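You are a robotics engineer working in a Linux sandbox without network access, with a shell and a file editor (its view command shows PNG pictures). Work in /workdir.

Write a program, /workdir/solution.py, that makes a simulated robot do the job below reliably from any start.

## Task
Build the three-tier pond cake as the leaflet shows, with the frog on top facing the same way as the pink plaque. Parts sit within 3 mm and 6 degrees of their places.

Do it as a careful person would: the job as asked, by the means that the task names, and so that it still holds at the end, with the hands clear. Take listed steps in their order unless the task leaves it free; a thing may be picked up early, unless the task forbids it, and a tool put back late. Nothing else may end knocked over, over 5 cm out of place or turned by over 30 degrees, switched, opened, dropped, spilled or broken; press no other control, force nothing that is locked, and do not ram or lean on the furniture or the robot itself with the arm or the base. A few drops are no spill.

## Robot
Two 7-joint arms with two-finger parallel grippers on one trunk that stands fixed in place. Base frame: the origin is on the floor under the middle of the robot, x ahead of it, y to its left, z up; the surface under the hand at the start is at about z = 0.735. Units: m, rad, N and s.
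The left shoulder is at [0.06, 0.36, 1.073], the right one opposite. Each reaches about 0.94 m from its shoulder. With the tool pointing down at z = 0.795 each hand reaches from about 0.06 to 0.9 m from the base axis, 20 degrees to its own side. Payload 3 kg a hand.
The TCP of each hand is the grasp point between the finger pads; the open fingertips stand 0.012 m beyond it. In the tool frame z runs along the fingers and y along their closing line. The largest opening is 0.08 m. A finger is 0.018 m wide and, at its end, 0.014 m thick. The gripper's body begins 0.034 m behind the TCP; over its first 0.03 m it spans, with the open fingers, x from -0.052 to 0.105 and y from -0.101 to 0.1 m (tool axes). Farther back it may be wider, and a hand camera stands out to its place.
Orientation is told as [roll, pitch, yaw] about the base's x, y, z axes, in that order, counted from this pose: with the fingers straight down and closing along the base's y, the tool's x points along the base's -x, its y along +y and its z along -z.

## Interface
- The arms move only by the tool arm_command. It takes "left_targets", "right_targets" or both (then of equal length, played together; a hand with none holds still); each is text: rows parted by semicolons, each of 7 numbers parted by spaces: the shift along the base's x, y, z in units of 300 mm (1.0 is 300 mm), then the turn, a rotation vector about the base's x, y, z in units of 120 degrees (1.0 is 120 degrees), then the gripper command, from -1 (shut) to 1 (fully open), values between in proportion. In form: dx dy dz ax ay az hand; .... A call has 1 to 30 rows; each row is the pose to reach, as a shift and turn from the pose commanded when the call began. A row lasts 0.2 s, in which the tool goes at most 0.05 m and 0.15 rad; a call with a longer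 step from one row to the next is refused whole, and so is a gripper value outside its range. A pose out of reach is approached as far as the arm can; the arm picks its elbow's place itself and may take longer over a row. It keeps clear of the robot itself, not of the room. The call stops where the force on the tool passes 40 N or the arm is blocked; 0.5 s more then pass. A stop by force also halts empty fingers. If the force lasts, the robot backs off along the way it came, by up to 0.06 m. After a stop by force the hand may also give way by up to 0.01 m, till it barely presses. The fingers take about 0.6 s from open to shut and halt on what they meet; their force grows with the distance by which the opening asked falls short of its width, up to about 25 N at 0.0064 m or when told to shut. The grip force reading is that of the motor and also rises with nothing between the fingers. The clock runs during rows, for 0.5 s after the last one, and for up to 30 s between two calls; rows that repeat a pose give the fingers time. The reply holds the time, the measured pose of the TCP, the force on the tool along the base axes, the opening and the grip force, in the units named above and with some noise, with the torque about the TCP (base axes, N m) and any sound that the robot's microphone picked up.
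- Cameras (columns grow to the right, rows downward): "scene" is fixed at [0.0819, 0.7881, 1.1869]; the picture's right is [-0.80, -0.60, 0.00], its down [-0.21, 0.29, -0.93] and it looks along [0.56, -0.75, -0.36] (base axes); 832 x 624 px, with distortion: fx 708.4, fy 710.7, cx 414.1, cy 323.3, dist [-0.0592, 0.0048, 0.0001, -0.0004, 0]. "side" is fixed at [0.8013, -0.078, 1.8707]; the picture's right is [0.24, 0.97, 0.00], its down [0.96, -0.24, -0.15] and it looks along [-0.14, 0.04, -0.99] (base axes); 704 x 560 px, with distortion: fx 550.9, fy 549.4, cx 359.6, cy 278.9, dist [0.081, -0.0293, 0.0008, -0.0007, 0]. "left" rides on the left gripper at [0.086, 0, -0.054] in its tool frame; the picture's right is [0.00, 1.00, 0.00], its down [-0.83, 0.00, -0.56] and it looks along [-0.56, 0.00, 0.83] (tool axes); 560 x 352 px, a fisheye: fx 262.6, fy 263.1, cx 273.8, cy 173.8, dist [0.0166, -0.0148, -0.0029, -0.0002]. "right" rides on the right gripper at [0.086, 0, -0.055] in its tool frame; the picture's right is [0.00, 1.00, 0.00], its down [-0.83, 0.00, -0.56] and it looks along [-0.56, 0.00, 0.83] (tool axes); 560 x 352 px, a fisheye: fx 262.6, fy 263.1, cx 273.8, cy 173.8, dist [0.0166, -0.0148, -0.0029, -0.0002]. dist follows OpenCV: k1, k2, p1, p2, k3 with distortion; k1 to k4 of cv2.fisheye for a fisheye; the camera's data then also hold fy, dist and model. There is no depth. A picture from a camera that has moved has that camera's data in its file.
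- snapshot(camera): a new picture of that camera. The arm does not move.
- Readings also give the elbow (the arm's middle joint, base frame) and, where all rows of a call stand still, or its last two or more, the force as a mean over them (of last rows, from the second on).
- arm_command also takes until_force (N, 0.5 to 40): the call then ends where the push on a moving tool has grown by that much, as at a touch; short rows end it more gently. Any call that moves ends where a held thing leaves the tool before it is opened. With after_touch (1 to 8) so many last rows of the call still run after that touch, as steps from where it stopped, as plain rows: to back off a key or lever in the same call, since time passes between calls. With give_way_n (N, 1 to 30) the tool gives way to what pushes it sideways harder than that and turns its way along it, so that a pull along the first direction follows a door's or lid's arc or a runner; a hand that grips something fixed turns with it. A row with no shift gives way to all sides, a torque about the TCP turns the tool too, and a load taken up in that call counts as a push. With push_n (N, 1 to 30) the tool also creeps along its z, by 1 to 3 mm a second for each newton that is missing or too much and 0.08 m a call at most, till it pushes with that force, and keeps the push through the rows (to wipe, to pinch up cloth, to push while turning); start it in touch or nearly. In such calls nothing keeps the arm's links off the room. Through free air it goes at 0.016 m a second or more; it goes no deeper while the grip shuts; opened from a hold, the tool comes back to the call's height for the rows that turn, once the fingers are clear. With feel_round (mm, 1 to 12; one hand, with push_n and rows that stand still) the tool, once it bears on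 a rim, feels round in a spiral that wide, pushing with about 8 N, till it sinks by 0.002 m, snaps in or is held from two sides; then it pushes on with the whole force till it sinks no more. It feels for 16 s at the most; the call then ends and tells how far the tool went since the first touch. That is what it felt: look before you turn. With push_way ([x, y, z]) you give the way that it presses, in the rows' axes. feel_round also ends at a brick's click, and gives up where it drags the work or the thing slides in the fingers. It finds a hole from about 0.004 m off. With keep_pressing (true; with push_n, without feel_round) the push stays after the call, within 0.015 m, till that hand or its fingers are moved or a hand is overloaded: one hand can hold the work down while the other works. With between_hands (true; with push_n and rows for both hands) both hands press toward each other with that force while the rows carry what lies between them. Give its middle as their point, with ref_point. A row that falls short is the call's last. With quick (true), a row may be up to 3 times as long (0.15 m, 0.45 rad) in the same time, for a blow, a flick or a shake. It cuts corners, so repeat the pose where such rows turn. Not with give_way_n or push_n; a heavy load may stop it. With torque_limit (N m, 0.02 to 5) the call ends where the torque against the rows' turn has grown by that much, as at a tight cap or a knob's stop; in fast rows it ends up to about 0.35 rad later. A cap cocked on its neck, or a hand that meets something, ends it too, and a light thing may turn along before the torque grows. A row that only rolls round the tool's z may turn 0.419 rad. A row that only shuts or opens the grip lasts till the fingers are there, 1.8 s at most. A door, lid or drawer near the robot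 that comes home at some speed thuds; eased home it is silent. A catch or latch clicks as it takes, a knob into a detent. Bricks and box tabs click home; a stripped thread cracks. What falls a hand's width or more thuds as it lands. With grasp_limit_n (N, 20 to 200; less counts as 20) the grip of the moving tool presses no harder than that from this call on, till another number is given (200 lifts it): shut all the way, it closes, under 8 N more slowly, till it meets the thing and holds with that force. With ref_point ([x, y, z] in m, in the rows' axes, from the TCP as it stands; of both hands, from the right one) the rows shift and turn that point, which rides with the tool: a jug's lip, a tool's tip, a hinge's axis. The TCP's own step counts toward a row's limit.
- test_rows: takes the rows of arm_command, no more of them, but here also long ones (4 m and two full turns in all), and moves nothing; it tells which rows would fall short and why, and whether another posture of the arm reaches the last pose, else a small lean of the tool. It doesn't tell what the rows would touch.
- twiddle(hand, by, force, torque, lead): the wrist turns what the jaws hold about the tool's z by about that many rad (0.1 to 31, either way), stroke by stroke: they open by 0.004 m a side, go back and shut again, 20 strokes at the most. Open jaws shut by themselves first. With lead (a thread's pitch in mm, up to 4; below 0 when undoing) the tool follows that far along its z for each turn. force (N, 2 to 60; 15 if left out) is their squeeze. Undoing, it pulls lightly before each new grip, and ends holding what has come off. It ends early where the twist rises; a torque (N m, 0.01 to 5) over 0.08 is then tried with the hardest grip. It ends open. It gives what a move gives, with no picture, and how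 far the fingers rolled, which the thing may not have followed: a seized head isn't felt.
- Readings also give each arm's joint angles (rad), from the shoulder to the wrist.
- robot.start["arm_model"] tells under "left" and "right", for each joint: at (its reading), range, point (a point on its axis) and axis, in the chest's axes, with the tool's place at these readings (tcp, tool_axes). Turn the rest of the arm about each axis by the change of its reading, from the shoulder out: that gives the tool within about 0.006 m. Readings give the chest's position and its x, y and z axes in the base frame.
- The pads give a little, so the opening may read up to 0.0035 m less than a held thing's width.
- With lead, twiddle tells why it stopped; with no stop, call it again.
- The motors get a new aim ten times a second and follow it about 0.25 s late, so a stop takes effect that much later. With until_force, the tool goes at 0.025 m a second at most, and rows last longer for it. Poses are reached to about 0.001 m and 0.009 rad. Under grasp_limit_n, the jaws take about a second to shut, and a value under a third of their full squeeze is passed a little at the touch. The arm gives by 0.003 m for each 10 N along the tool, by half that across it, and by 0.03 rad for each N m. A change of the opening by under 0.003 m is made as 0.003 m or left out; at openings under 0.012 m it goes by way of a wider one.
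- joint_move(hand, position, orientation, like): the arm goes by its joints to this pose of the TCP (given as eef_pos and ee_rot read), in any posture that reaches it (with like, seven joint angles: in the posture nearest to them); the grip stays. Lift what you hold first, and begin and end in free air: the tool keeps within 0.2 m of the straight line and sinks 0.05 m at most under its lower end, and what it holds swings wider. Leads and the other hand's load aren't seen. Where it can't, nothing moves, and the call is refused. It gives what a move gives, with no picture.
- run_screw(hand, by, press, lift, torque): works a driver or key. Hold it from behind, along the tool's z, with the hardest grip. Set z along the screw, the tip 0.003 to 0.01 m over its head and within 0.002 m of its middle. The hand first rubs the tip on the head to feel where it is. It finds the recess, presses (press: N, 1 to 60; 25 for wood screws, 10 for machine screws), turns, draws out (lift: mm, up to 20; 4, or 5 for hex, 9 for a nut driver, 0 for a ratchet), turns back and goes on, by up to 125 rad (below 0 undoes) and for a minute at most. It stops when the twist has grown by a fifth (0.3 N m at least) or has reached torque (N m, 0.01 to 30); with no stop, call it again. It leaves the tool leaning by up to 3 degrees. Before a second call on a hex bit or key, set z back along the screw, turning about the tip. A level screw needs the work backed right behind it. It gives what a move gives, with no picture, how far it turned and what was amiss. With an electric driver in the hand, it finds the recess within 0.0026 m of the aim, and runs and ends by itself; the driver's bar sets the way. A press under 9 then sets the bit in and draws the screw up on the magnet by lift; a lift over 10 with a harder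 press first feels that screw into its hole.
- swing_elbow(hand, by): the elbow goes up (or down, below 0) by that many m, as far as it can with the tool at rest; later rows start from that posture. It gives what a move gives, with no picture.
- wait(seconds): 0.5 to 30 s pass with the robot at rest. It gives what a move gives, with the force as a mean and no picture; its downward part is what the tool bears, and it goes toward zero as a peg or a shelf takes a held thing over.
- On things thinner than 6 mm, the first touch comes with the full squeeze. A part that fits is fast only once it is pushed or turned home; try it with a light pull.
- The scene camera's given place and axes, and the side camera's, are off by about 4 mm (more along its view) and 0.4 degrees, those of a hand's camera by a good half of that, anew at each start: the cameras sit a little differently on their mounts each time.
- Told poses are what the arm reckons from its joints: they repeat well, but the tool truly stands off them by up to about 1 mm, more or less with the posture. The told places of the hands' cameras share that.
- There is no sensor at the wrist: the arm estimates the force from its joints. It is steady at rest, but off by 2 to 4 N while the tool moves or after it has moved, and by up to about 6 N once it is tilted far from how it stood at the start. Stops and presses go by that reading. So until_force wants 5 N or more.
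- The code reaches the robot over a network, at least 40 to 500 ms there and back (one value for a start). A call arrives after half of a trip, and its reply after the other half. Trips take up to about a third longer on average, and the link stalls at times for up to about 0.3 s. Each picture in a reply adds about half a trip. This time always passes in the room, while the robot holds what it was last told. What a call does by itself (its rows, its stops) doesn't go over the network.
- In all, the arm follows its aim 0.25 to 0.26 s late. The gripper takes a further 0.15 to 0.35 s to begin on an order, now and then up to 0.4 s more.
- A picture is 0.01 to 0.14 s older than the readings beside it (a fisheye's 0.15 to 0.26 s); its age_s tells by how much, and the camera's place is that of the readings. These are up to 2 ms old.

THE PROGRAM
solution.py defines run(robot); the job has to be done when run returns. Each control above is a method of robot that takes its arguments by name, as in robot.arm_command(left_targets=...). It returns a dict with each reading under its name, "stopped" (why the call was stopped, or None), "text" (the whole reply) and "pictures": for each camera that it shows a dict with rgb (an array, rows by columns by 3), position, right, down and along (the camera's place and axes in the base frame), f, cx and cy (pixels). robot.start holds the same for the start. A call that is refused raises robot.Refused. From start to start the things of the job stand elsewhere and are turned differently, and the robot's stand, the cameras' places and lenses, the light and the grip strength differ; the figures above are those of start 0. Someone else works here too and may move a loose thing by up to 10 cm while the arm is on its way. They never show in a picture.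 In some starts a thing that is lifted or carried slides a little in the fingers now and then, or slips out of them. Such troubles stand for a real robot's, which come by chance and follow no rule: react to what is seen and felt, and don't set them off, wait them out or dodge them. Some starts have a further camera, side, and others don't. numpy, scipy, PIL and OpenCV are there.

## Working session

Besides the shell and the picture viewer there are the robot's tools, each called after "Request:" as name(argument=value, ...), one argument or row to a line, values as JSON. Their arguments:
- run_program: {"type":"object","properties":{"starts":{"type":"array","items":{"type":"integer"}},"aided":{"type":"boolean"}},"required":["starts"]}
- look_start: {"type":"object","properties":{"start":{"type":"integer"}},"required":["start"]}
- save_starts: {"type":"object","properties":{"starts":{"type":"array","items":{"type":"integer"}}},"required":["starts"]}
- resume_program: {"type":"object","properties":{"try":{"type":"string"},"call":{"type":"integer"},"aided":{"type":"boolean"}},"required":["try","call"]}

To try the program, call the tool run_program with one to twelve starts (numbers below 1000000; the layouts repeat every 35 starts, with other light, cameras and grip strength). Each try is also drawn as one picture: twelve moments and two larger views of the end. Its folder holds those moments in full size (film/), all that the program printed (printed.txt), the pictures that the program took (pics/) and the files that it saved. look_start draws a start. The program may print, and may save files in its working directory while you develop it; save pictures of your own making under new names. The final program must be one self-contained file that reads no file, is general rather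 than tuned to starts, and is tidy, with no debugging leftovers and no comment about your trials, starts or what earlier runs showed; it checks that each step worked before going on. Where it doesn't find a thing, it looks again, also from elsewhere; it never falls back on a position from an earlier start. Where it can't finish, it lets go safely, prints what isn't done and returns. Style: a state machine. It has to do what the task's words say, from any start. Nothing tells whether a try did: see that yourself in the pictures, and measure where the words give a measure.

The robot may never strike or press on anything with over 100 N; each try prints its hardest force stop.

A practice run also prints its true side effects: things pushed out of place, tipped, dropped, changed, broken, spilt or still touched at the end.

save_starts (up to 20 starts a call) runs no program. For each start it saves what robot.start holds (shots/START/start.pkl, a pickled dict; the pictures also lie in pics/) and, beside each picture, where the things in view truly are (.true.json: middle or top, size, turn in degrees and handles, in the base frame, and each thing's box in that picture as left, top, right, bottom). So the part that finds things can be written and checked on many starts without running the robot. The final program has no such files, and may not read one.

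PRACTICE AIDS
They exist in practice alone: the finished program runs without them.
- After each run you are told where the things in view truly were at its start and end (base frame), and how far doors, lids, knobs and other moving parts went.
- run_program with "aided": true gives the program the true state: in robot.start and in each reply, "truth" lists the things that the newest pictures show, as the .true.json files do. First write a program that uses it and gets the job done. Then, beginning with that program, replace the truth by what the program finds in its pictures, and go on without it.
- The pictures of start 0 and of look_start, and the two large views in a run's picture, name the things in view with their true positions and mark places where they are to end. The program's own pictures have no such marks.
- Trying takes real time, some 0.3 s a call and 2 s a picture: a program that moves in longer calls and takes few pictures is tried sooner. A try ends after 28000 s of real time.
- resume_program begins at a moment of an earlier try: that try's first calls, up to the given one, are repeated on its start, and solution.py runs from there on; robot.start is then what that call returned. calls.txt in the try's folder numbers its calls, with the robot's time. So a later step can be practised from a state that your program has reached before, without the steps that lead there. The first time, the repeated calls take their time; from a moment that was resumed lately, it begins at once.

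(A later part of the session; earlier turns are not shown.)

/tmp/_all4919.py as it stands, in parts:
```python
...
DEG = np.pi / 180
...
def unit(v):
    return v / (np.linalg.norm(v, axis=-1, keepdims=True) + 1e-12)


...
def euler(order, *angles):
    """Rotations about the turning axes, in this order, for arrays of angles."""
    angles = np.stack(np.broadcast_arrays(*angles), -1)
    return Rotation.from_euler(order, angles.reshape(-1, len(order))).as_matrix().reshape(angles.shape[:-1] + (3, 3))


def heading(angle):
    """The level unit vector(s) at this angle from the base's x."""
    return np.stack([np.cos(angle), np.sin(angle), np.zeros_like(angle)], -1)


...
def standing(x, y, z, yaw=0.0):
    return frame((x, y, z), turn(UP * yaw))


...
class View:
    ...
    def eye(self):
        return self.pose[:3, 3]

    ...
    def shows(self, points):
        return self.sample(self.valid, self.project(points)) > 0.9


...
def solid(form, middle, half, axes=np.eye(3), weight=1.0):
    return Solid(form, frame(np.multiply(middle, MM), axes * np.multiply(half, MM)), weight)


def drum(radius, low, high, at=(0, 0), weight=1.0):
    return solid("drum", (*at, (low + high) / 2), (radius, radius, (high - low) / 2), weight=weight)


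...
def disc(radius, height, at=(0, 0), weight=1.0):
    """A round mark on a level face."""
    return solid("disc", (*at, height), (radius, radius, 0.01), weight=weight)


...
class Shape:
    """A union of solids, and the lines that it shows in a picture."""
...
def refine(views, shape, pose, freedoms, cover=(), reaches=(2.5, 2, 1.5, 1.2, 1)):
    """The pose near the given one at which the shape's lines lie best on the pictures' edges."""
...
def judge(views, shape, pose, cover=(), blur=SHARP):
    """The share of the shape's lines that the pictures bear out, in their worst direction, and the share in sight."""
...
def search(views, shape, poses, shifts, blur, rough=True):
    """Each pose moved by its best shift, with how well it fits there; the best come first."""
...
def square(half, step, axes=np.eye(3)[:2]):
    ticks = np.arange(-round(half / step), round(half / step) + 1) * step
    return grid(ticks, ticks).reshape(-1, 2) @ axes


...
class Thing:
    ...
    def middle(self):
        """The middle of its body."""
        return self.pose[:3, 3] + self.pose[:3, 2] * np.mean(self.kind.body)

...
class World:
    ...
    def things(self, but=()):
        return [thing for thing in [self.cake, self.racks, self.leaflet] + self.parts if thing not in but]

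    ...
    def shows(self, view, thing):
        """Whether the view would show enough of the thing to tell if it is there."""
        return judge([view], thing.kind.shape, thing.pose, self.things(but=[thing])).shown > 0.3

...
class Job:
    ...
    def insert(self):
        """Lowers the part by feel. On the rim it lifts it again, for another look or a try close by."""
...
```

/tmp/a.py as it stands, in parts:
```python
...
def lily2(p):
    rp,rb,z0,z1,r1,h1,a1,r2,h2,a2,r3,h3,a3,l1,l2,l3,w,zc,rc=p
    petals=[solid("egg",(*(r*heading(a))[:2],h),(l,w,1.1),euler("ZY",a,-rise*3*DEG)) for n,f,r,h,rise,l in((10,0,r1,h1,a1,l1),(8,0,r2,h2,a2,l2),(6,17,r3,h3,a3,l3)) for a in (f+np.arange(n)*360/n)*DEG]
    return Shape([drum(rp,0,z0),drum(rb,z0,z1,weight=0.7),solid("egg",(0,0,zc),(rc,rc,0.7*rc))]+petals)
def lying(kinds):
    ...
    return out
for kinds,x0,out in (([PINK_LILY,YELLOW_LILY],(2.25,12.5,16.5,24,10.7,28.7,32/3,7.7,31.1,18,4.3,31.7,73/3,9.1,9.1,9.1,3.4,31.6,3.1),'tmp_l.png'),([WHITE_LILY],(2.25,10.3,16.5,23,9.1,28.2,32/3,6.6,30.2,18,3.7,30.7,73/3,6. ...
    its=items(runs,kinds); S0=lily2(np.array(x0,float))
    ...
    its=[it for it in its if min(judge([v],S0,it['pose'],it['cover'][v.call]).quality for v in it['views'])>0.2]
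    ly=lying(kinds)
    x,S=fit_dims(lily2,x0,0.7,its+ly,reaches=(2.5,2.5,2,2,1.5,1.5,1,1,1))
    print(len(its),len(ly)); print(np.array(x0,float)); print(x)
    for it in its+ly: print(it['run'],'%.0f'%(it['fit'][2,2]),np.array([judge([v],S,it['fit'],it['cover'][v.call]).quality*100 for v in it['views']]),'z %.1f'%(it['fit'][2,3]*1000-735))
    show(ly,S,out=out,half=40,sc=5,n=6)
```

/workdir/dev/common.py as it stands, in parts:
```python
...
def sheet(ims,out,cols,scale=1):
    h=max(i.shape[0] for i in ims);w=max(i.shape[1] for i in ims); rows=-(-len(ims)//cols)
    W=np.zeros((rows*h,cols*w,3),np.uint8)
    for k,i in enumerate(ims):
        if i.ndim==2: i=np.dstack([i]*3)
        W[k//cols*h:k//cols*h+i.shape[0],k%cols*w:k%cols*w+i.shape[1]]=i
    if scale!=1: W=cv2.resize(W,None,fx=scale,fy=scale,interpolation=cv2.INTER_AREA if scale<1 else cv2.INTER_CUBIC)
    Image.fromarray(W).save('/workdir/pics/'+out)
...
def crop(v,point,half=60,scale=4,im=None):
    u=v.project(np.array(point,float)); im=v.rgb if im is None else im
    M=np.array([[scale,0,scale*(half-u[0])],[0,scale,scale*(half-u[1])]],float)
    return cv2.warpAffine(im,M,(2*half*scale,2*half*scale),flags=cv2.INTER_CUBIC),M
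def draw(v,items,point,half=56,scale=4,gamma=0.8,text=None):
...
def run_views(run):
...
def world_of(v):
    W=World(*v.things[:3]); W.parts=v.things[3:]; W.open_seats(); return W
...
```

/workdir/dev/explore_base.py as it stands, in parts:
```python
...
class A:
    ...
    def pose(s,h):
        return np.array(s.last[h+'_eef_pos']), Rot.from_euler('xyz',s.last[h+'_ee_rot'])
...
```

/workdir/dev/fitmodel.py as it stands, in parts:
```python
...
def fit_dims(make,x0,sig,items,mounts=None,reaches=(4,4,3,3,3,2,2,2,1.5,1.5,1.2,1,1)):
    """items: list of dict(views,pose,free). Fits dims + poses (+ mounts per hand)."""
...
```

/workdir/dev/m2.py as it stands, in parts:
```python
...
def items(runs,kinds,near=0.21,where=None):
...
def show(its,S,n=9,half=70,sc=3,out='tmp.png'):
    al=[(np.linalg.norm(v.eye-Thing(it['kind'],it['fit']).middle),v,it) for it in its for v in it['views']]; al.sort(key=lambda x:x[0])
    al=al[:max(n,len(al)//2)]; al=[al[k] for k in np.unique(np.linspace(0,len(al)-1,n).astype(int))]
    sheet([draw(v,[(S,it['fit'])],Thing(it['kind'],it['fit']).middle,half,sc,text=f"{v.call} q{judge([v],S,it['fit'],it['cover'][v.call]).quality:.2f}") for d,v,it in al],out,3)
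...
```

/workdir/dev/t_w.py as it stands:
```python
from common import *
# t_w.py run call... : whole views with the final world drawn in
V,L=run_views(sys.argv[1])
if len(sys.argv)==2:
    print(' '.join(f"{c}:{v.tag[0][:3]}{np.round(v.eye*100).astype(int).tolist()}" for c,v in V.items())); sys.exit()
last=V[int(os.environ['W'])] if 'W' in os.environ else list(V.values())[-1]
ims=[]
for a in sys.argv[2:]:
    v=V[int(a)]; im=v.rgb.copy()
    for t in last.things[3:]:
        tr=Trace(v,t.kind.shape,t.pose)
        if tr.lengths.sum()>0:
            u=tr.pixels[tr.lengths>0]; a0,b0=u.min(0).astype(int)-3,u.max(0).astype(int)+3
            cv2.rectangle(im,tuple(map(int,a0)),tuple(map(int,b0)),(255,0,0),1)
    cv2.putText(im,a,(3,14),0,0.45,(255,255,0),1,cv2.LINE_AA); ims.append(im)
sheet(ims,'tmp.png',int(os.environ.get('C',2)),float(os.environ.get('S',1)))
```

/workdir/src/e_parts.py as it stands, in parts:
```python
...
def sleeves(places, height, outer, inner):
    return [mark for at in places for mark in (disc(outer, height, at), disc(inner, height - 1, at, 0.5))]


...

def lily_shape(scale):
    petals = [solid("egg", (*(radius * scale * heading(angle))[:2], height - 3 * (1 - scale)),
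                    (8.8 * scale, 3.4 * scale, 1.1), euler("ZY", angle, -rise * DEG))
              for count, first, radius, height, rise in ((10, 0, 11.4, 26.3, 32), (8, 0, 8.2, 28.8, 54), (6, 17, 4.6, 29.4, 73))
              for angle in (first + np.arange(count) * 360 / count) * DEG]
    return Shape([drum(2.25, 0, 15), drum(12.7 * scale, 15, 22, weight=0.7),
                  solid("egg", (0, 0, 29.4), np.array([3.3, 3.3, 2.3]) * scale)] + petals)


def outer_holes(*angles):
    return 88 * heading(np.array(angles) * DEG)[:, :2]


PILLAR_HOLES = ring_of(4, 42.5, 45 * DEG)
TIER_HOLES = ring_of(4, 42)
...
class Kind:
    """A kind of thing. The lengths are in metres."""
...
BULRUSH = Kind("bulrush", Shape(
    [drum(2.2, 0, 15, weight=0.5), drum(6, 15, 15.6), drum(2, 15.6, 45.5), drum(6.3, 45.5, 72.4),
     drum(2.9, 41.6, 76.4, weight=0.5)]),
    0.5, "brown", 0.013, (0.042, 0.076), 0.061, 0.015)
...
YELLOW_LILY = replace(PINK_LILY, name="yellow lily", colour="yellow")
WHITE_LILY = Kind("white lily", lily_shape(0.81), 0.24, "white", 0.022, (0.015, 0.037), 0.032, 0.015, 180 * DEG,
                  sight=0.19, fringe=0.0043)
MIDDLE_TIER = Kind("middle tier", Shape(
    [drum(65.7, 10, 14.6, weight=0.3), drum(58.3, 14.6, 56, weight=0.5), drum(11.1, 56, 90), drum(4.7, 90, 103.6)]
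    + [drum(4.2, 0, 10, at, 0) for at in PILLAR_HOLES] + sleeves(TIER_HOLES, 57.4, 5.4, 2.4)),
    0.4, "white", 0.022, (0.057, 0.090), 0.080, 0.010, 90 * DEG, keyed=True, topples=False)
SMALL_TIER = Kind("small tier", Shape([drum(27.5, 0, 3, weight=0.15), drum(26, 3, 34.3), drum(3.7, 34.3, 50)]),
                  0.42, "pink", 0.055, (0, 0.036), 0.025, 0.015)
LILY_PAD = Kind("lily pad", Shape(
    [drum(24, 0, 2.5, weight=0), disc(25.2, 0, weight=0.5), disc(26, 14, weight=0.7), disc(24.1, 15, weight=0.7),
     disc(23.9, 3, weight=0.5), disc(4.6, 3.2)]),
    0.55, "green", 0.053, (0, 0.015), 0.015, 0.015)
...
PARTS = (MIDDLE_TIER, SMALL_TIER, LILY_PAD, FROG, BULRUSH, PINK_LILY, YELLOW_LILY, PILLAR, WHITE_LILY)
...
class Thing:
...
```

View /workdir/pics/tmp_l.png

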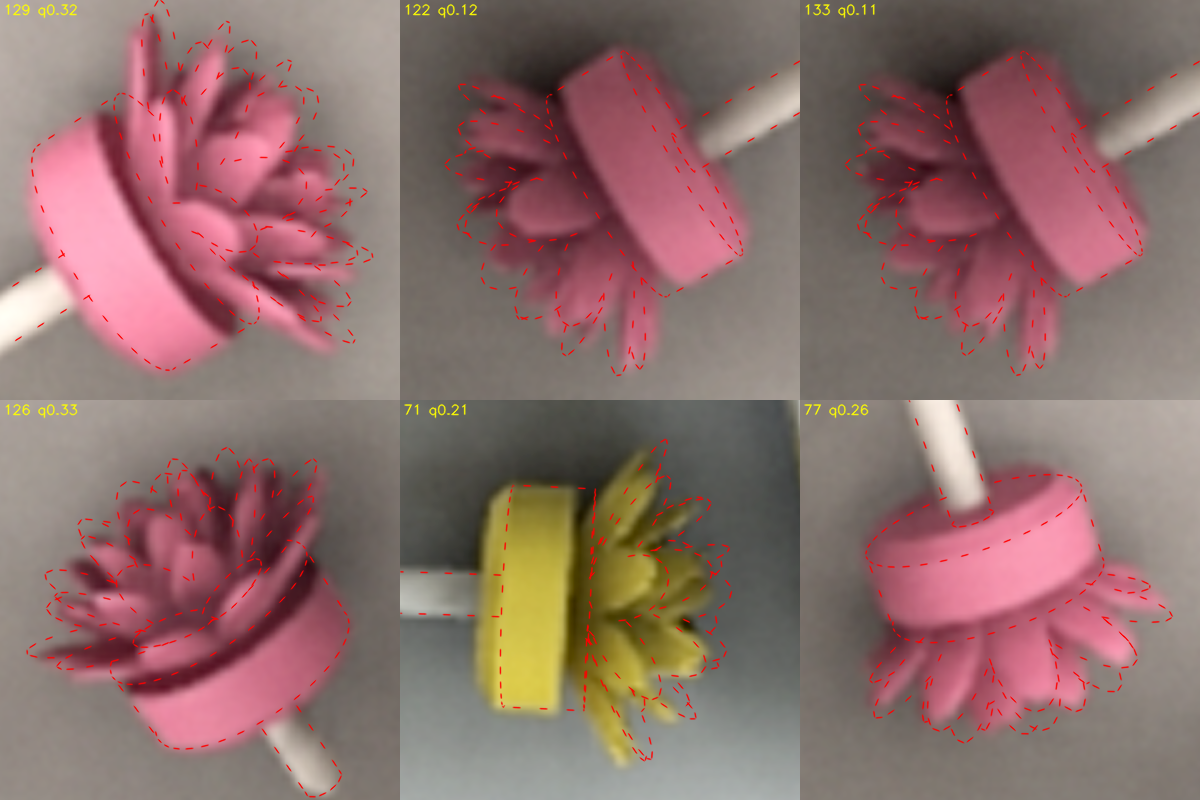

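View /workdir/pics/tmp_w.png

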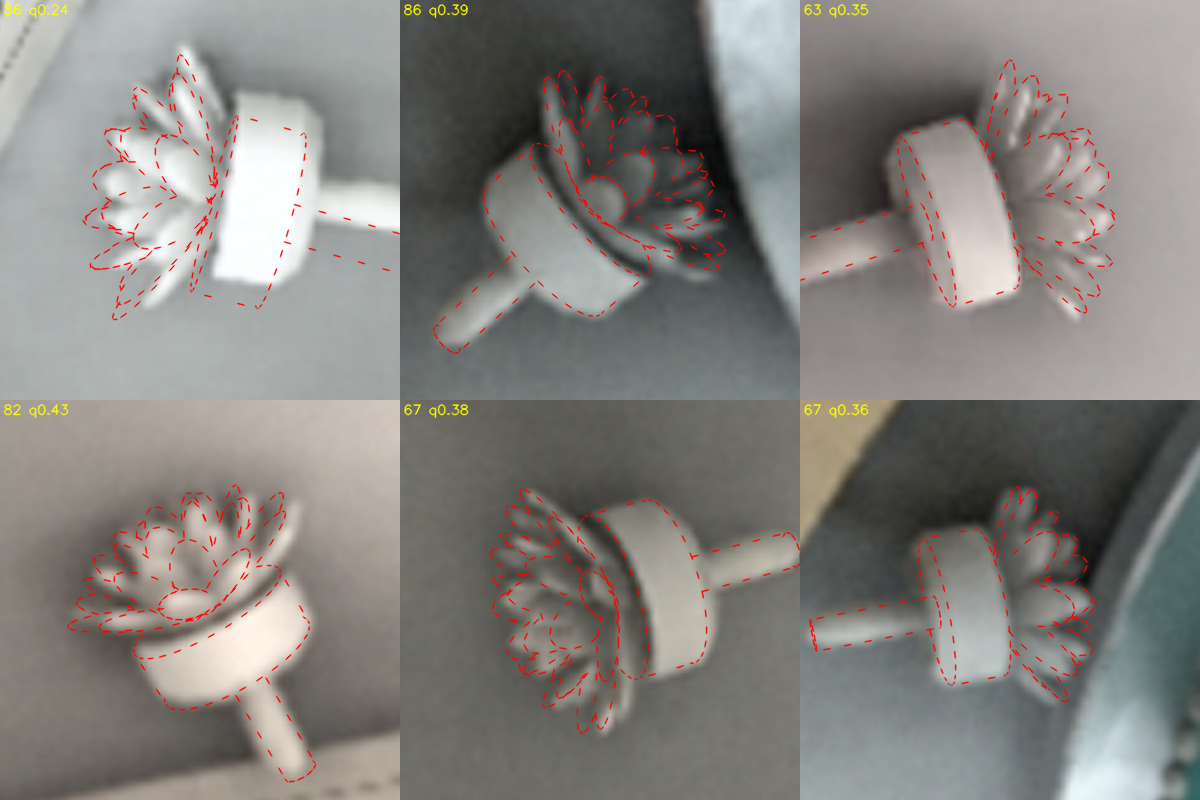

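```bash
cd /workdir && export OPENBLAS_NUM_THREADS=1; python - <<'E'
s=open('/tmp/a.py').read()
s=s.replace("zc,rc=p","zc,rc,rch,zch=p").replace("[drum(rp,0,z0),","[drum(rp,0,z0),drum(rch,zch,z0,weight=0),disc(rch,zch,weight=0.5),")
s=s.replace("(2.25,12.5,16.5,24,10.7,28.7,32/3,7.7,31.1,18,4.3,31.7,73/3,9.1,9.1,9.1,3.4,31.6,3.1)","(2.25,12.5,17,24.5,10.7,29,9,8,31.4,18,4.3,32.2,24,8.8,8.5,8.6,3.4,31.8,3.1,11,15)").replace("(2.25,10.3,16.5,23,9.1,28.2,32/3,6.6,30.2,18,3.7,30.7,73/3,6.9,6.9,6.9,2.7,30.7,2.6)","(2.25,10.1,17,24.3,8.5,28.5,9,6.4,30.3,18,3.4,31.2,24,7.2,6.9,6.9,2.7,31.3,2.6,8.8,15)")
s=s.replace("    ly=lying(kinds)\n","""    ly=lying(kinds)
    for it in ly:
        turned=[it['pose']@standing(0,0,0,a) for a in np.arange(0,180,6)*DEG]
        c=[refine(it['views'],S0,p,it['free']) for _,p in search(it['views'],S0,turned,square(0.004,0.0007),1.0,rough=False)[:5]]
        it['pose']=max(c,key=lambda p:judge(it['views'],S0,p).quality)
""").replace("half=40,sc=5","half=50,sc=4").replace("x0,0.7,","x0,0.4,")
open('/tmp/a.py','w').write(s)
E
python /tmp/a.py
```

```text
7 3
[ 2.2 12.5 17.  24.5 10.7 29.   9.   8.  31.4 18.   4.3 32.2 24.   8.8  8.5  8.6  3.4 31.8  3.1 11.  15. ]
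[ 2.2 12.7 17.9 25.1 10.9 28.7 10.5  8.1 31.3 18.2  4.4 32.6 24.2  9.   8.5  8.7  3.4 31.7  3.2 10.3 16. ]
016_start5 1 [66.5 81.7 79.8 68.8] z 0.2
016_start12 1 [78.  69.8 76.7 63.2] z -0.0
016_start13 1 [60.3 65.3 39.2 64.2] z -0.1
016_start14 1 [78.7 68.9 62.1 68.4] z 0.2
016_start15 1 [67.  68.4 75.6 69.6] z 0.0
016_start22 1 [59.2 60.2 68.6 62.7] z 0.2
016_start27 1 [74.  63.3 71.4 82.2] z -0.0
016_start2 0 [79.5 59.3 62.6 72.9 55.8] z 14.2
016_start14 0 [74.9] z 13.5
016_start15 -0 [60.8 63.9 44.9] z 12.2
3 6
[ 2.2 10.1 17.  24.3  8.5 28.5  9.   6.4 30.3 18.   3.4 31.2 24.   7.2  6.9  6.9  2.7 31.3  2.6  8.8 15. ]
[ 2.2 10.1 17.6 25.4  8.7 28.4 10.   6.4 30.2 18.1  3.4 31.5 23.7  7.3  7.2  6.9  2.7 31.7  2.6  8.1 16.1]
016_start2 1 [53.8 46.4 57.7 42.3] z 0.2
016_start14 1 [71.6 66.  61.5 56.9] z -0.1
016_start22 1 [39.1 50.5 65.6 39.3] z 0.1
016_start6 0 [34.8] z 10.8
016_start6 0 [54.1] z 11.0
016_start12 0 [46.8 51.3 52.7] z 9.7
016_start14 -0 [57.3] z 10.9
016_start16 0 [57.8] z 10.9
016_start22 0 [56. 57.] z 10.9
```

View /workdir/pics/tmp_l.png

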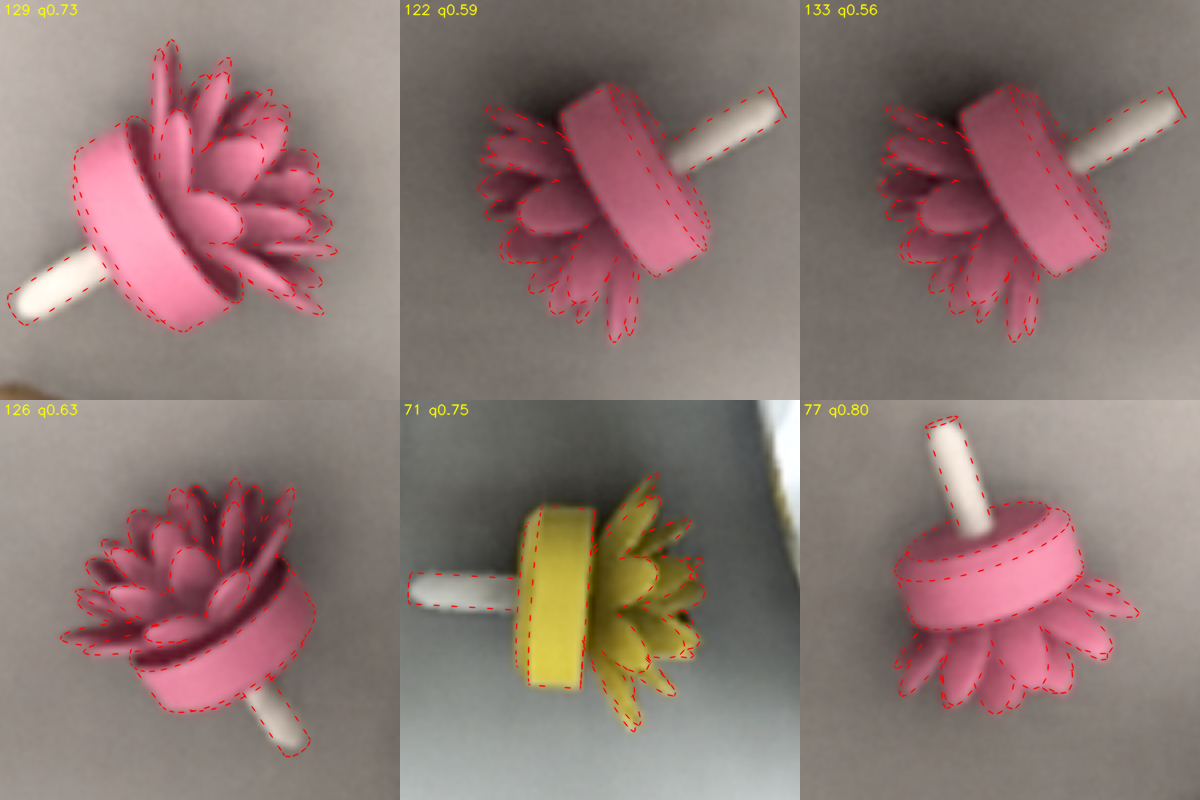

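```bash
cd /workdir && python -c "
from PIL import Image
a=[Image.open(f'pics/tmp_{k}.png') for k in 'msd']
W=Image.new('RGB',(1320,300+440+440))
W.paste(a[0].crop((0,0,900,300)),(0,0)); W.paste(a[0].crop((0,300,300,600)),(900,0)); W.paste(a[1].crop((0,0,1320,440)),(0,300)); W.paste(a[2].crop((0,0,1320,440)),(0,740)); W.save('pics/tmp.png')"; grep -A5 "PART small" runs/016_start26/printed.txt | head -3; grep "confirm small" runs/016_start*/printed.txt | cut -c1-160
```

```text
PART small tier [812.2, 414.5, 735.0] ax [0.0, 0.0, 1.0] yaw -0
PART lily pad [539.3, 367.3, 750.0] ax [0.0, 0.0, -1.0] yaw -180
PART frog [532.5, -177.4, 735.0] ax [0.0, 0.0, 1.0] yaw -144
runs/016_start16/printed.txt:    confirm small tier q 0.69 shown 1.00 d [-0.5, 0.6, -0.0] foot [-0.5, 0.6, -0.0] lean 0.0 spin -0
runs/016_start16/printed.txt:    confirm small tier q 0.70 shown 1.00 d [-0.2, -0.2, -0.0] foot [-0.2, -0.2, -0.0] lean 0.0 spin -0
runs/016_start16/printed.txt:    confirm small tier q 0.66 shown 1.00 d [0.3, -0.0, -0.0] foot [0.3, -0.0, -0.0] lean 0.0 spin -0
runs/016_start16/printed.txt:    confirm small tier q 0.64 shown 1.00 d [-0.3, -0.0, -0.0] foot [-0.3, -0.0, -0.0] lean 0.0 spin -0
runs/016_start26/printed.txt:    confirm small tier q 0.60 shown 1.00 d [0.4, 1.3, -0.0] foot [0.4, 1.3, -0.0] lean 0.0 spin -0
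runs/016_start26/printed.txt:    confirm small tier q 0.46 shown 1.00 d [-0.4, -2.7, -0.0] foot [-0.4, -2.7, -0.0] lean 0.0 spin -0
runs/016_start26/printed.txt:    confirm small tier q 0.58 shown 1.00 d [0.8, 4.0, -0.0] foot [0.8, 4.0, -0.0] lean 0.0 spin -0
runs/016_start26/printed.txt:    confirm small tier q 0.43 shown 1.00 d [-1.4, -2.1, -0.0] foot [-1.4, -2.1, -0.0] lean 0.0 spin -0
runs/016_start6/printed.txt:    confirm small tier q 0.57 shown 1.00 d [1.6, 0.3, 0.0] foot [1.6, 0.3, 0.0] lean 0.0 spin -0
runs/016_start6/printed.txt:    confirm small tier q 1.01 shown 1.00 d [-0.7, 0.2, -0.0] foot [-0.7, 0.2, -0.0] lean 0.0 spin -1
runs/016_start6/printed.txt:    confirm small tier q 1.00 shown 1.00 d [0.1, 0.1, -0.0] foot [0.1, 0.1, -0.0] lean 0.0 spin -1
runs/016_start6/printed.txt:    confirm small tier q 0.66 shown 1.00 d [0.5, 0.2, 0.0] foot [0.5, 0.2, 0.0] lean 0.0 spin -0
```

View /workdir/pics/tmp.png

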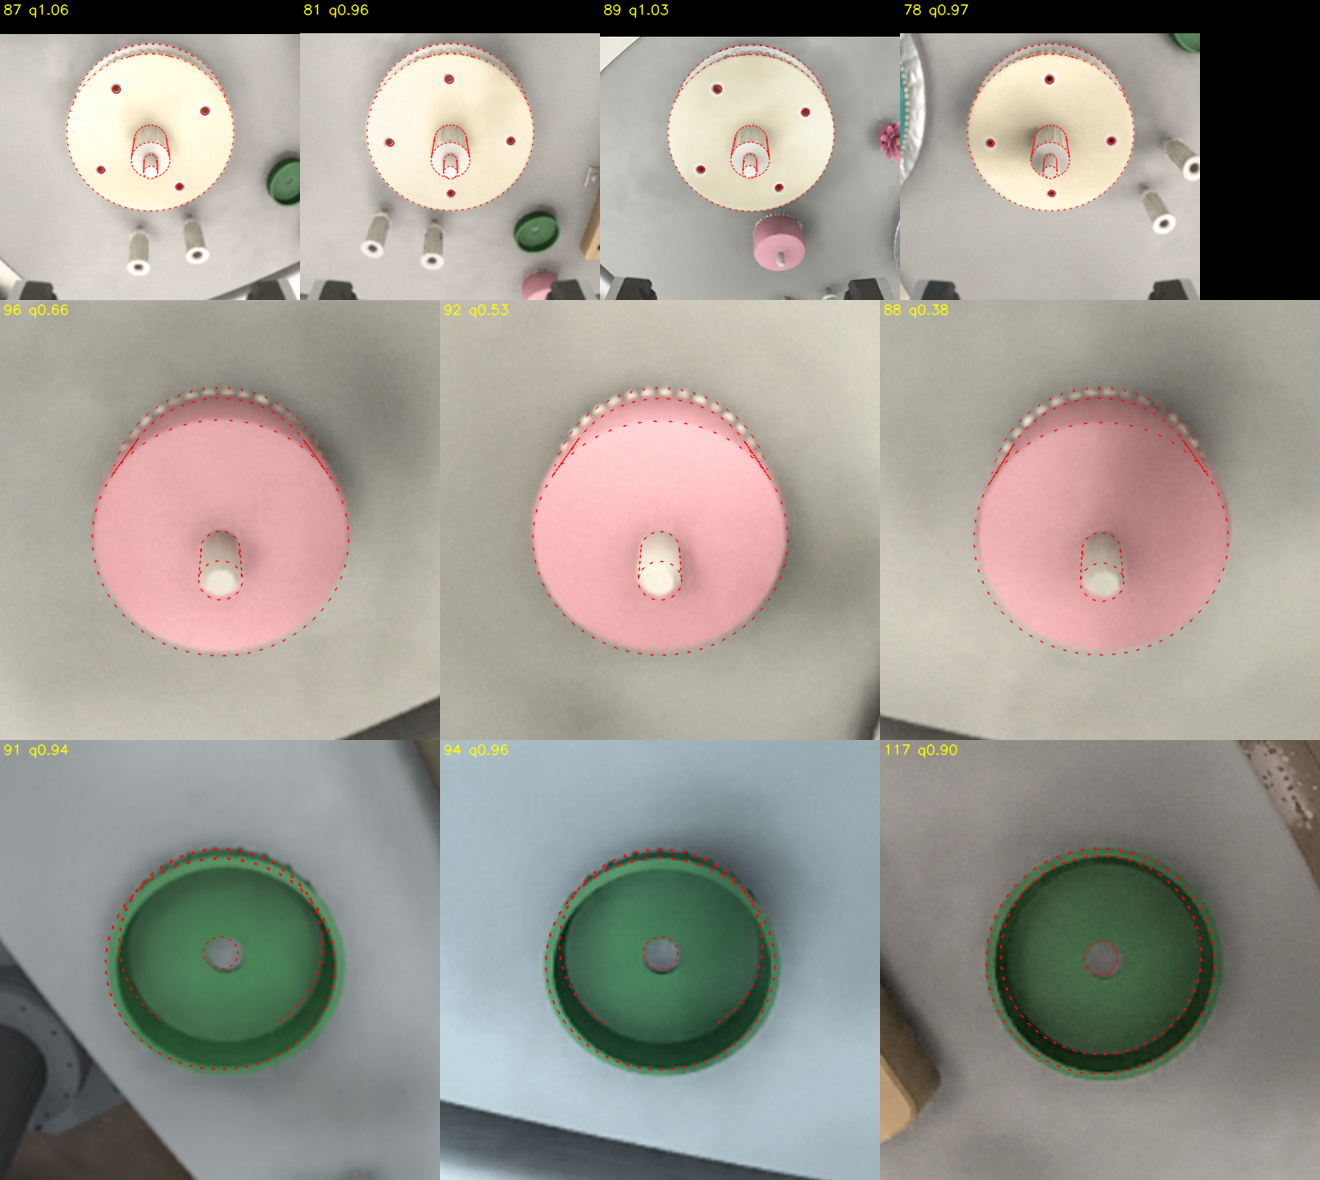

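```bash
cd /workdir && export OPENBLAS_NUM_THREADS=1; python - <<'E'
s=open('src/e_parts.py').read()
a=s.index("def lily_shape"); b=s.index("def outer_holes")
s=s[:a]+'''def lily_shape(scale):
    petals = [solid("egg", (*(radius * scale * heading(angle))[:2], 25.3 + height * scale),
                    (8.8 * scale, 3.4 * scale, 1.1), euler("ZY", angle, -rise * DEG))
              for count, first, radius, height, rise in ((10, 0, 10.9, 3.5, 31), (8, 0, 8.1, 6, 54), (6, 17, 4.4, 7.4, 72))
              for angle in (first + np.arange(count) * 360 / count) * DEG]
    base = 12.7 * scale
    return Shape([drum(2.2, 0, 16), drum(base - 2.2, 16, 18, weight=0), disc(base - 2.2, 16, weight=0.5),
                  drum(base, 17.8, 25.2, weight=0.7), solid("egg", (0, 0, 31.7), np.array([3.2, 3.2, 2.3]) * scale)] + petals)


'''+s[b:]
s=s.replace('lily_shape(0.81)','lily_shape(0.8)')
s=s.replace('''[drum(65.7, 10, 14.6, weight=0.3), drum(58.3, 14.6, 56, weight=0.5), drum(11.1, 56, 90), drum(4.7, 90, 103.6)]
    + [drum(4.2, 0, 10, at, 0) for at in PILLAR_HOLES] + sleeves(TIER_HOLES, 57.4, 5.4, 2.4)),''','''[drum(66.6, 10.5, 14, weight=0.3), drum(58.8, 14, 54.5, weight=0.5), drum(11, 54.5, 89.2), drum(3.8, 89.2, 104.6)]
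    + [drum(4.2, 0, 10.5, at, 0) for at in PILLAR_HOLES] + sleeves(TIER_HOLES, 56, 5.4, 2.4)),''')
s=s.replace('''[drum(2.2, 0, 15, weight=0.5), drum(6, 15, 15.6), drum(2, 15.6, 45.5), drum(6.3, 45.5, 72.4),
     drum(2.9, 41.6, 76.4, weight=0.5)]''','''[drum(2.2, 0, 16, weight=0.5), drum(5.8, 16, 16.9), drum(1.7, 16.9, 47), drum(6.3, 47, 73.4),
     drum(2.9, 42.8, 77.5, weight=0.5)]''')
open('src/e_parts.py','w').write(s)
E
cat > dev/m3.py <<'E'
from m2 import *
runs=[f'016_start{s}' for s in (2,5,6,12,13,14,15,16,22,26,27)]
def spread(its,S,kind):
    old=kind.shape; kind.shape=S; out=[]
    for it in its:
        ms=[world_of(v).confirm(v,Thing(kind,it['pose']),0.004) if 0 else confirm(v,S,kind,it) for v in it['views']]
        P=np.array([m.pose[:2,3] for m in ms])*1000; c=P.mean(0)
        rad=[(p-c)@unit((v.eye[:2]*1000-c)) for p,v in zip(P,it['views'])]
        print('  ',it['run'],'dev',np.linalg.norm(P-c,axis=1),'toward eye',np.array(rad),'q',np.array([m.quality*10 for m in ms]))
    kind.shape=old
def confirm(v,S,kind,it):
    W=world_of(v); W.things=lambda but=(): it['cover'][v.call]
    return W.confirm(v,Thing(kind,it['pose']),0.004)
def fit(kind,make,x0,sig,reaches=(1.2,1.2,1,1,0.8,0.8,0.7),**k):
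    its=items(runs,[kind]); S=make(np.array(x0,float))
    for it in its: it['pose']=refine(it['views'],S,search(it['views'],S,[it['pose']],square(0.003,0.0003),0.6,rough=False)[0][1],it['free'],reaches=(1,1))
    x,S=fit_dims(make,x0,sig,its,reaches=reaches); print(kind.name,x)
    for it in its: it['pose']=it['fit']
    spread(its,S,kind); show(its,S,**k); return its,S
if __name__=='__main__':
    if sys.argv[1]=='all':
        for k in PARTS: print(k.name); spread(items(runs,[k]),k.shape,k)
    else:
        fit(LILY_PAD,pad,(25.8,0.3,26.2,14.5,23.8,15,23.7,3,4.3,3.1),0.3,out='tmp_d.png',half=75,sc=3,n=3)
        def small2(p):
            rb,hb,r,h,rt,ht,rp,hp,rq,hq=p
            return Shape([drum(rb,0,hb,weight=0.15),drum(r,hb,h),drum(rt,h,ht,weight=0),drum(rp,ht,hp),disc(rq,hq,weight=0.5)])
        fit(SMALL_TIER,small2,(28,2.5,25.6,34,24,35.2,3.8,49,2.8,50.5),0.4,out='tmp_s.png',half=75,sc=3,n=3)
E
python dev/m3.py x; python -c "
from PIL import Image
a=[Image.open(f'pics/tmp_{k}.png') for k in 'sd']
W=Image.new('RGB',(1350,900)); W.paste(a[0],(0,0)); W.paste(a[1],(0,450)); W.save('pics/tmp.png')"
```

```text
lily pad [25.2 -0.8 26.1 14.6 24.  14.7 23.7  2.5  4.4  3.1]
   016_start2 dev [0.4 0.4 0.3 0.2] toward eye [ 0.3 -0.3  0.2 -0. ] q [11.8 11.6 11.6 11.9]
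   016_start13 dev [0.3 0.2 0.4 0.6] toward eye [ 0.3  0.2 -0.1 -0.4] q [11.5 13.1 12.8 13. ]
   016_start14 dev [0.2 0.2 0.1 0. ] toward eye [-0.1  0.2 -0.1  0. ] q [12.2 13.3 13.  13.5]
   016_start22 dev [0.1 0.1 0.2 0.1] toward eye [0.  0.1 0.1 0.1] q [12.7 13.1 13.  13.4]
small tier [28.   2.1 25.6 34.3 24.  35.5  3.8 48.1  2.6 50.3]
   016_start6 dev [0.2 0.1 0.1 0.2] toward eye [-0.2 -0.   0.   0.1] q [ 6.  13.5 13.3  6.5]
   016_start16 dev [0.2 0.  0.1 0.2] toward eye [-0.   0.   0.   0.2] q [8.7 9.  8.9 9.4]
   016_start26 dev [0.9 1.  0.7 0.6] toward eye [-0.6  0.7  0.7  0.6] q [7.  6.4 7.3 7.3]
```

View /workdir/pics/tmp.png

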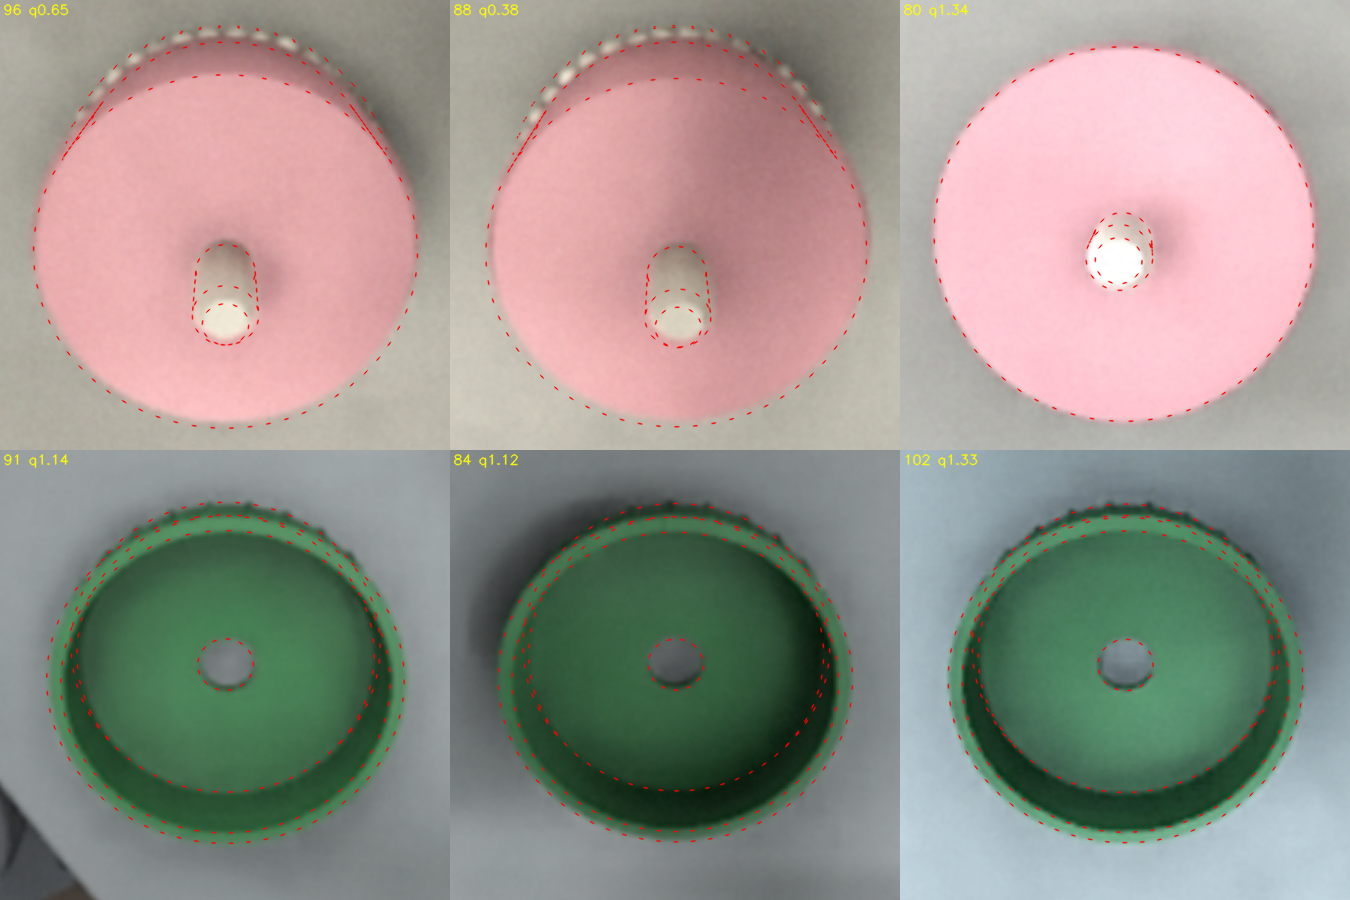

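```bash
cd /workdir && export OPENBLAS_NUM_THREADS=1; python - <<'E'
s=open('src/e_parts.py').read()
s=s.replace('''SMALL_TIER = Kind("small tier", Shape([drum(27.5, 0, 3, weight=0.15), drum(26, 3, 34.3), drum(3.7, 34.3, 50)]),
                  0.42,''','''SMALL_TIER = Kind("small tier", Shape(
    [drum(27.8, 0, 2.2, weight=0.15), drum(25.6, 2.2, 34.3), drum(24, 34.3, 35.5, weight=0), drum(3.8, 35.5, 48.2),
     disc(2.6, 50.4, weight=0.5)]),
    0.42,''')
s=s.replace('''[drum(24, 0, 2.5, weight=0), disc(25.2, 0, weight=0.5), disc(26, 14, weight=0.7), disc(24.1, 15, weight=0.7),
     disc(23.9, 3, weight=0.5), disc(4.6, 3.2)]''','''[drum(24, 0, 2.3, weight=0), disc(25.4, 0, weight=0.5), disc(26.1, 14.6, weight=0.7), disc(24, 14.7, weight=0.7),
     disc(23.7, 2.5, weight=0.5), disc(4.4, 3.1)]''')
open('src/e_parts.py','w').write(s)
E
python dev/m3.py all
```

```text
middle tier
   016_start5 dev [0.2 0.3 0.1 0.1] toward eye [-0.  -0.2 -0.1 -0. ] q [ 8.4  9.2 11.5  8.2]
   016_start12 dev [0.2 0.3 0.1 0.3] toward eye [ 0.  -0.   0.1 -0.2] q [7.8 8.  8.8 7.6]
   016_start15 dev [0.1 0.2 0.1 0.1] toward eye [ 0.1  0.1 -0.   0.1] q [7.9 8.5 8.5 8. ]
   016_start27 dev [0.2 0.3 0.5 0.3] toward eye [0.2 0.2 0.4 0.3] q [8.1 8.2 9.  8.8]
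small tier
   016_start6 dev [0.5 0.2 0.2 0.3] toward eye [-0.4 -0.2 -0.1 -0.1] q [ 5.9 13.5 13.4  6.5]
   016_start16 dev [0.2 0.1 0.1 0.2] toward eye [-0.   0.   0.1  0.2] q [8.7 8.9 8.8 9.3]
   016_start26 dev [0.8 1.  0.9 0.6] toward eye [-0.5  0.8  0.8  0.6] q [7.1 6.  6.7 6.7]
lily pad
   016_start2 dev [0.4 0.4 0.3 0.2] toward eye [ 0.3 -0.2  0.2 -0. ] q [11.7 11.5 11.4 11.8]
   016_start13 dev [0.3 0.2 0.4 0.5] toward eye [ 0.3  0.2 -0.1 -0.4] q [11.1 12.8 12.4 12.8]
   016_start14 dev [0.2 0.2 0.1 0. ] toward eye [-0.1  0.2 -0.1  0. ] q [12.1 13.  12.8 13.2]
   016_start22 dev [0.1 0.2 0.3 0.1] toward eye [0.1 0.2 0.3 0.1] q [12.3 12.4 12.4 13. ]
frog
   016_start5 dev [0.9 0.5 1.  0.4] toward eye [-0.8 -0.5 -0.9 -0.4] q [8.  8.9 7.5 8. ]
   016_start12 dev [2.7 6.4 4.6 2.5] toward eye [ 0.5 -2.6  2.6  0. ] q [0.1 0.2 0.3 0.4]
   016_start15 dev [2.7 2.8 6.2 4.1] toward eye [-2.3  2.6  4.   4. ] q [5.3 6.6 0.4 0.3]
   016_start27 dev [0.4 0.4 0.8 0.3] toward eye [-0.4 -0.3 -0.8 -0.3] q [6.9 6.6 6.  6.1]
bulrush
   016_start6 dev [0.1 0.1 0.1 0.1] toward eye [ 0.1  0.1 -0.   0. ] q [ 9.9 12.1 12.6 10.1]
   016_start16 dev [0.3 0.3 0.3 0.3] toward eye [-0.2  0.1 -0.1 -0.1] q [10.7 11.6 12.1 10.1]
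   016_start26 dev [0.1 0.  0.1 0.2] toward eye [-0.1  0.  -0.1 -0.2] q [11.7 12.1 11.8 11.4]
pink lily
   016_start13 dev [0.1 0.2 0.4 0.4] toward eye [-0.  -0.1  0.2  0.4] q [6.2 6.6 4.3 6.8]
   016_start14 dev [0.  0.1 0.2 0.1] toward eye [-0.  -0.1 -0.2 -0.1] q [7.8 6.9 6.2 6.8]
   016_start22 dev [0.4 0.2 0.2 0.3] toward eye [-0.3 -0.2 -0.2 -0.2] q [6.3 6.1 6.8 6.9]
yellow lily
   016_start5 dev [0.2 0.1 0.2 0.2] toward eye [-0.1 -0.1 -0.1 -0.2] q [6.7 8.1 8.  7. ]
   016_start12 dev [0.  0.  0.1 0.2] toward eye [-0.  -0.   0.1  0.2] q [7.6 6.8 7.7 6.5]
   016_start15 dev [0.2 0.2 0.3 0.2] toward eye [-0.   0.1 -0.1  0. ] q [6.7 6.8 7.9 7.1]
   016_start27 dev [0.2 0.2 0.1 0.2] toward eye [-0.2  0.2 -0.  -0.1] q [7.4 6.8 7.2 8.1]
pillar
   016_start6 dev [0.3 0.2 0.3 0.2] toward eye [-0.3 -0.1 -0.3 -0.1] q [10.3 11.2 11.7 11.8]
   016_start16 dev [0.4 0.3 0.2 0.2] toward eye [-0.4 -0.2 -0.2 -0.2] q [12.1 10.2 10.7 10.9]
   016_start26 dev [0.4 0.6 0.6 0.2] toward eye [-0.2 -0.6 -0.5 -0.1] q [11.9 11.8 11.8 12.3]
white lily
   016_start2 dev [0.5 0.5 0.5 0.3] toward eye [-0.4 -0.4 -0.5 -0.1] q [5.8 5.4 6.  5. ]
   016_start13 dev [0.6 0.2 0.6 1.3] toward eye [0.1 0.  0.6 1.3] q [5.4 4.6 5.3 4.4]
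   016_start14 dev [0.2 0.2 0.3 0.3] toward eye [0.1 0.  0.1 0.3] q [7.1 7.  6.  6.5]
   016_start22 dev [0.1 0.2 0.3 0.1] toward eye [-0.  -0.2 -0.3 -0.1] q [3.9 4.9 6.5 4.1]
```

```bash
cd /workdir && export OPENBLAS_NUM_THREADS=1; python dev/t_w.py 016_start26 | tr ' ' '\n' | grep -c clo; python - <<'E'
import sys; sys.path.insert(0,'/workdir/dev')
from common import *
ims=[]
for run,pts in (('016_start26',[(0.5393,0.3673,0.745)]),('016_start12',[(0.438,-0.399,0.746)]),('016_start27',[None])):
    V,L=run_views(run); last=list(V.values())[-1]
    for t in last.things[3:]:
        if not t.upright:
            vs=sorted([v for v in V.values() if v.shows(t.middle[None])[0]],key=lambda v:np.linalg.norm(v.eye-t.middle))[:1]
            ims+=[draw(v,[(t.kind.shape,t.pose)],t.middle,40,4,text=f'{run[9:]} {t.kind.name} {t.pose[2,2]:.0f}') for v in vs]
sheet(ims,'tmp.png',4)
E
```

```text
12
```

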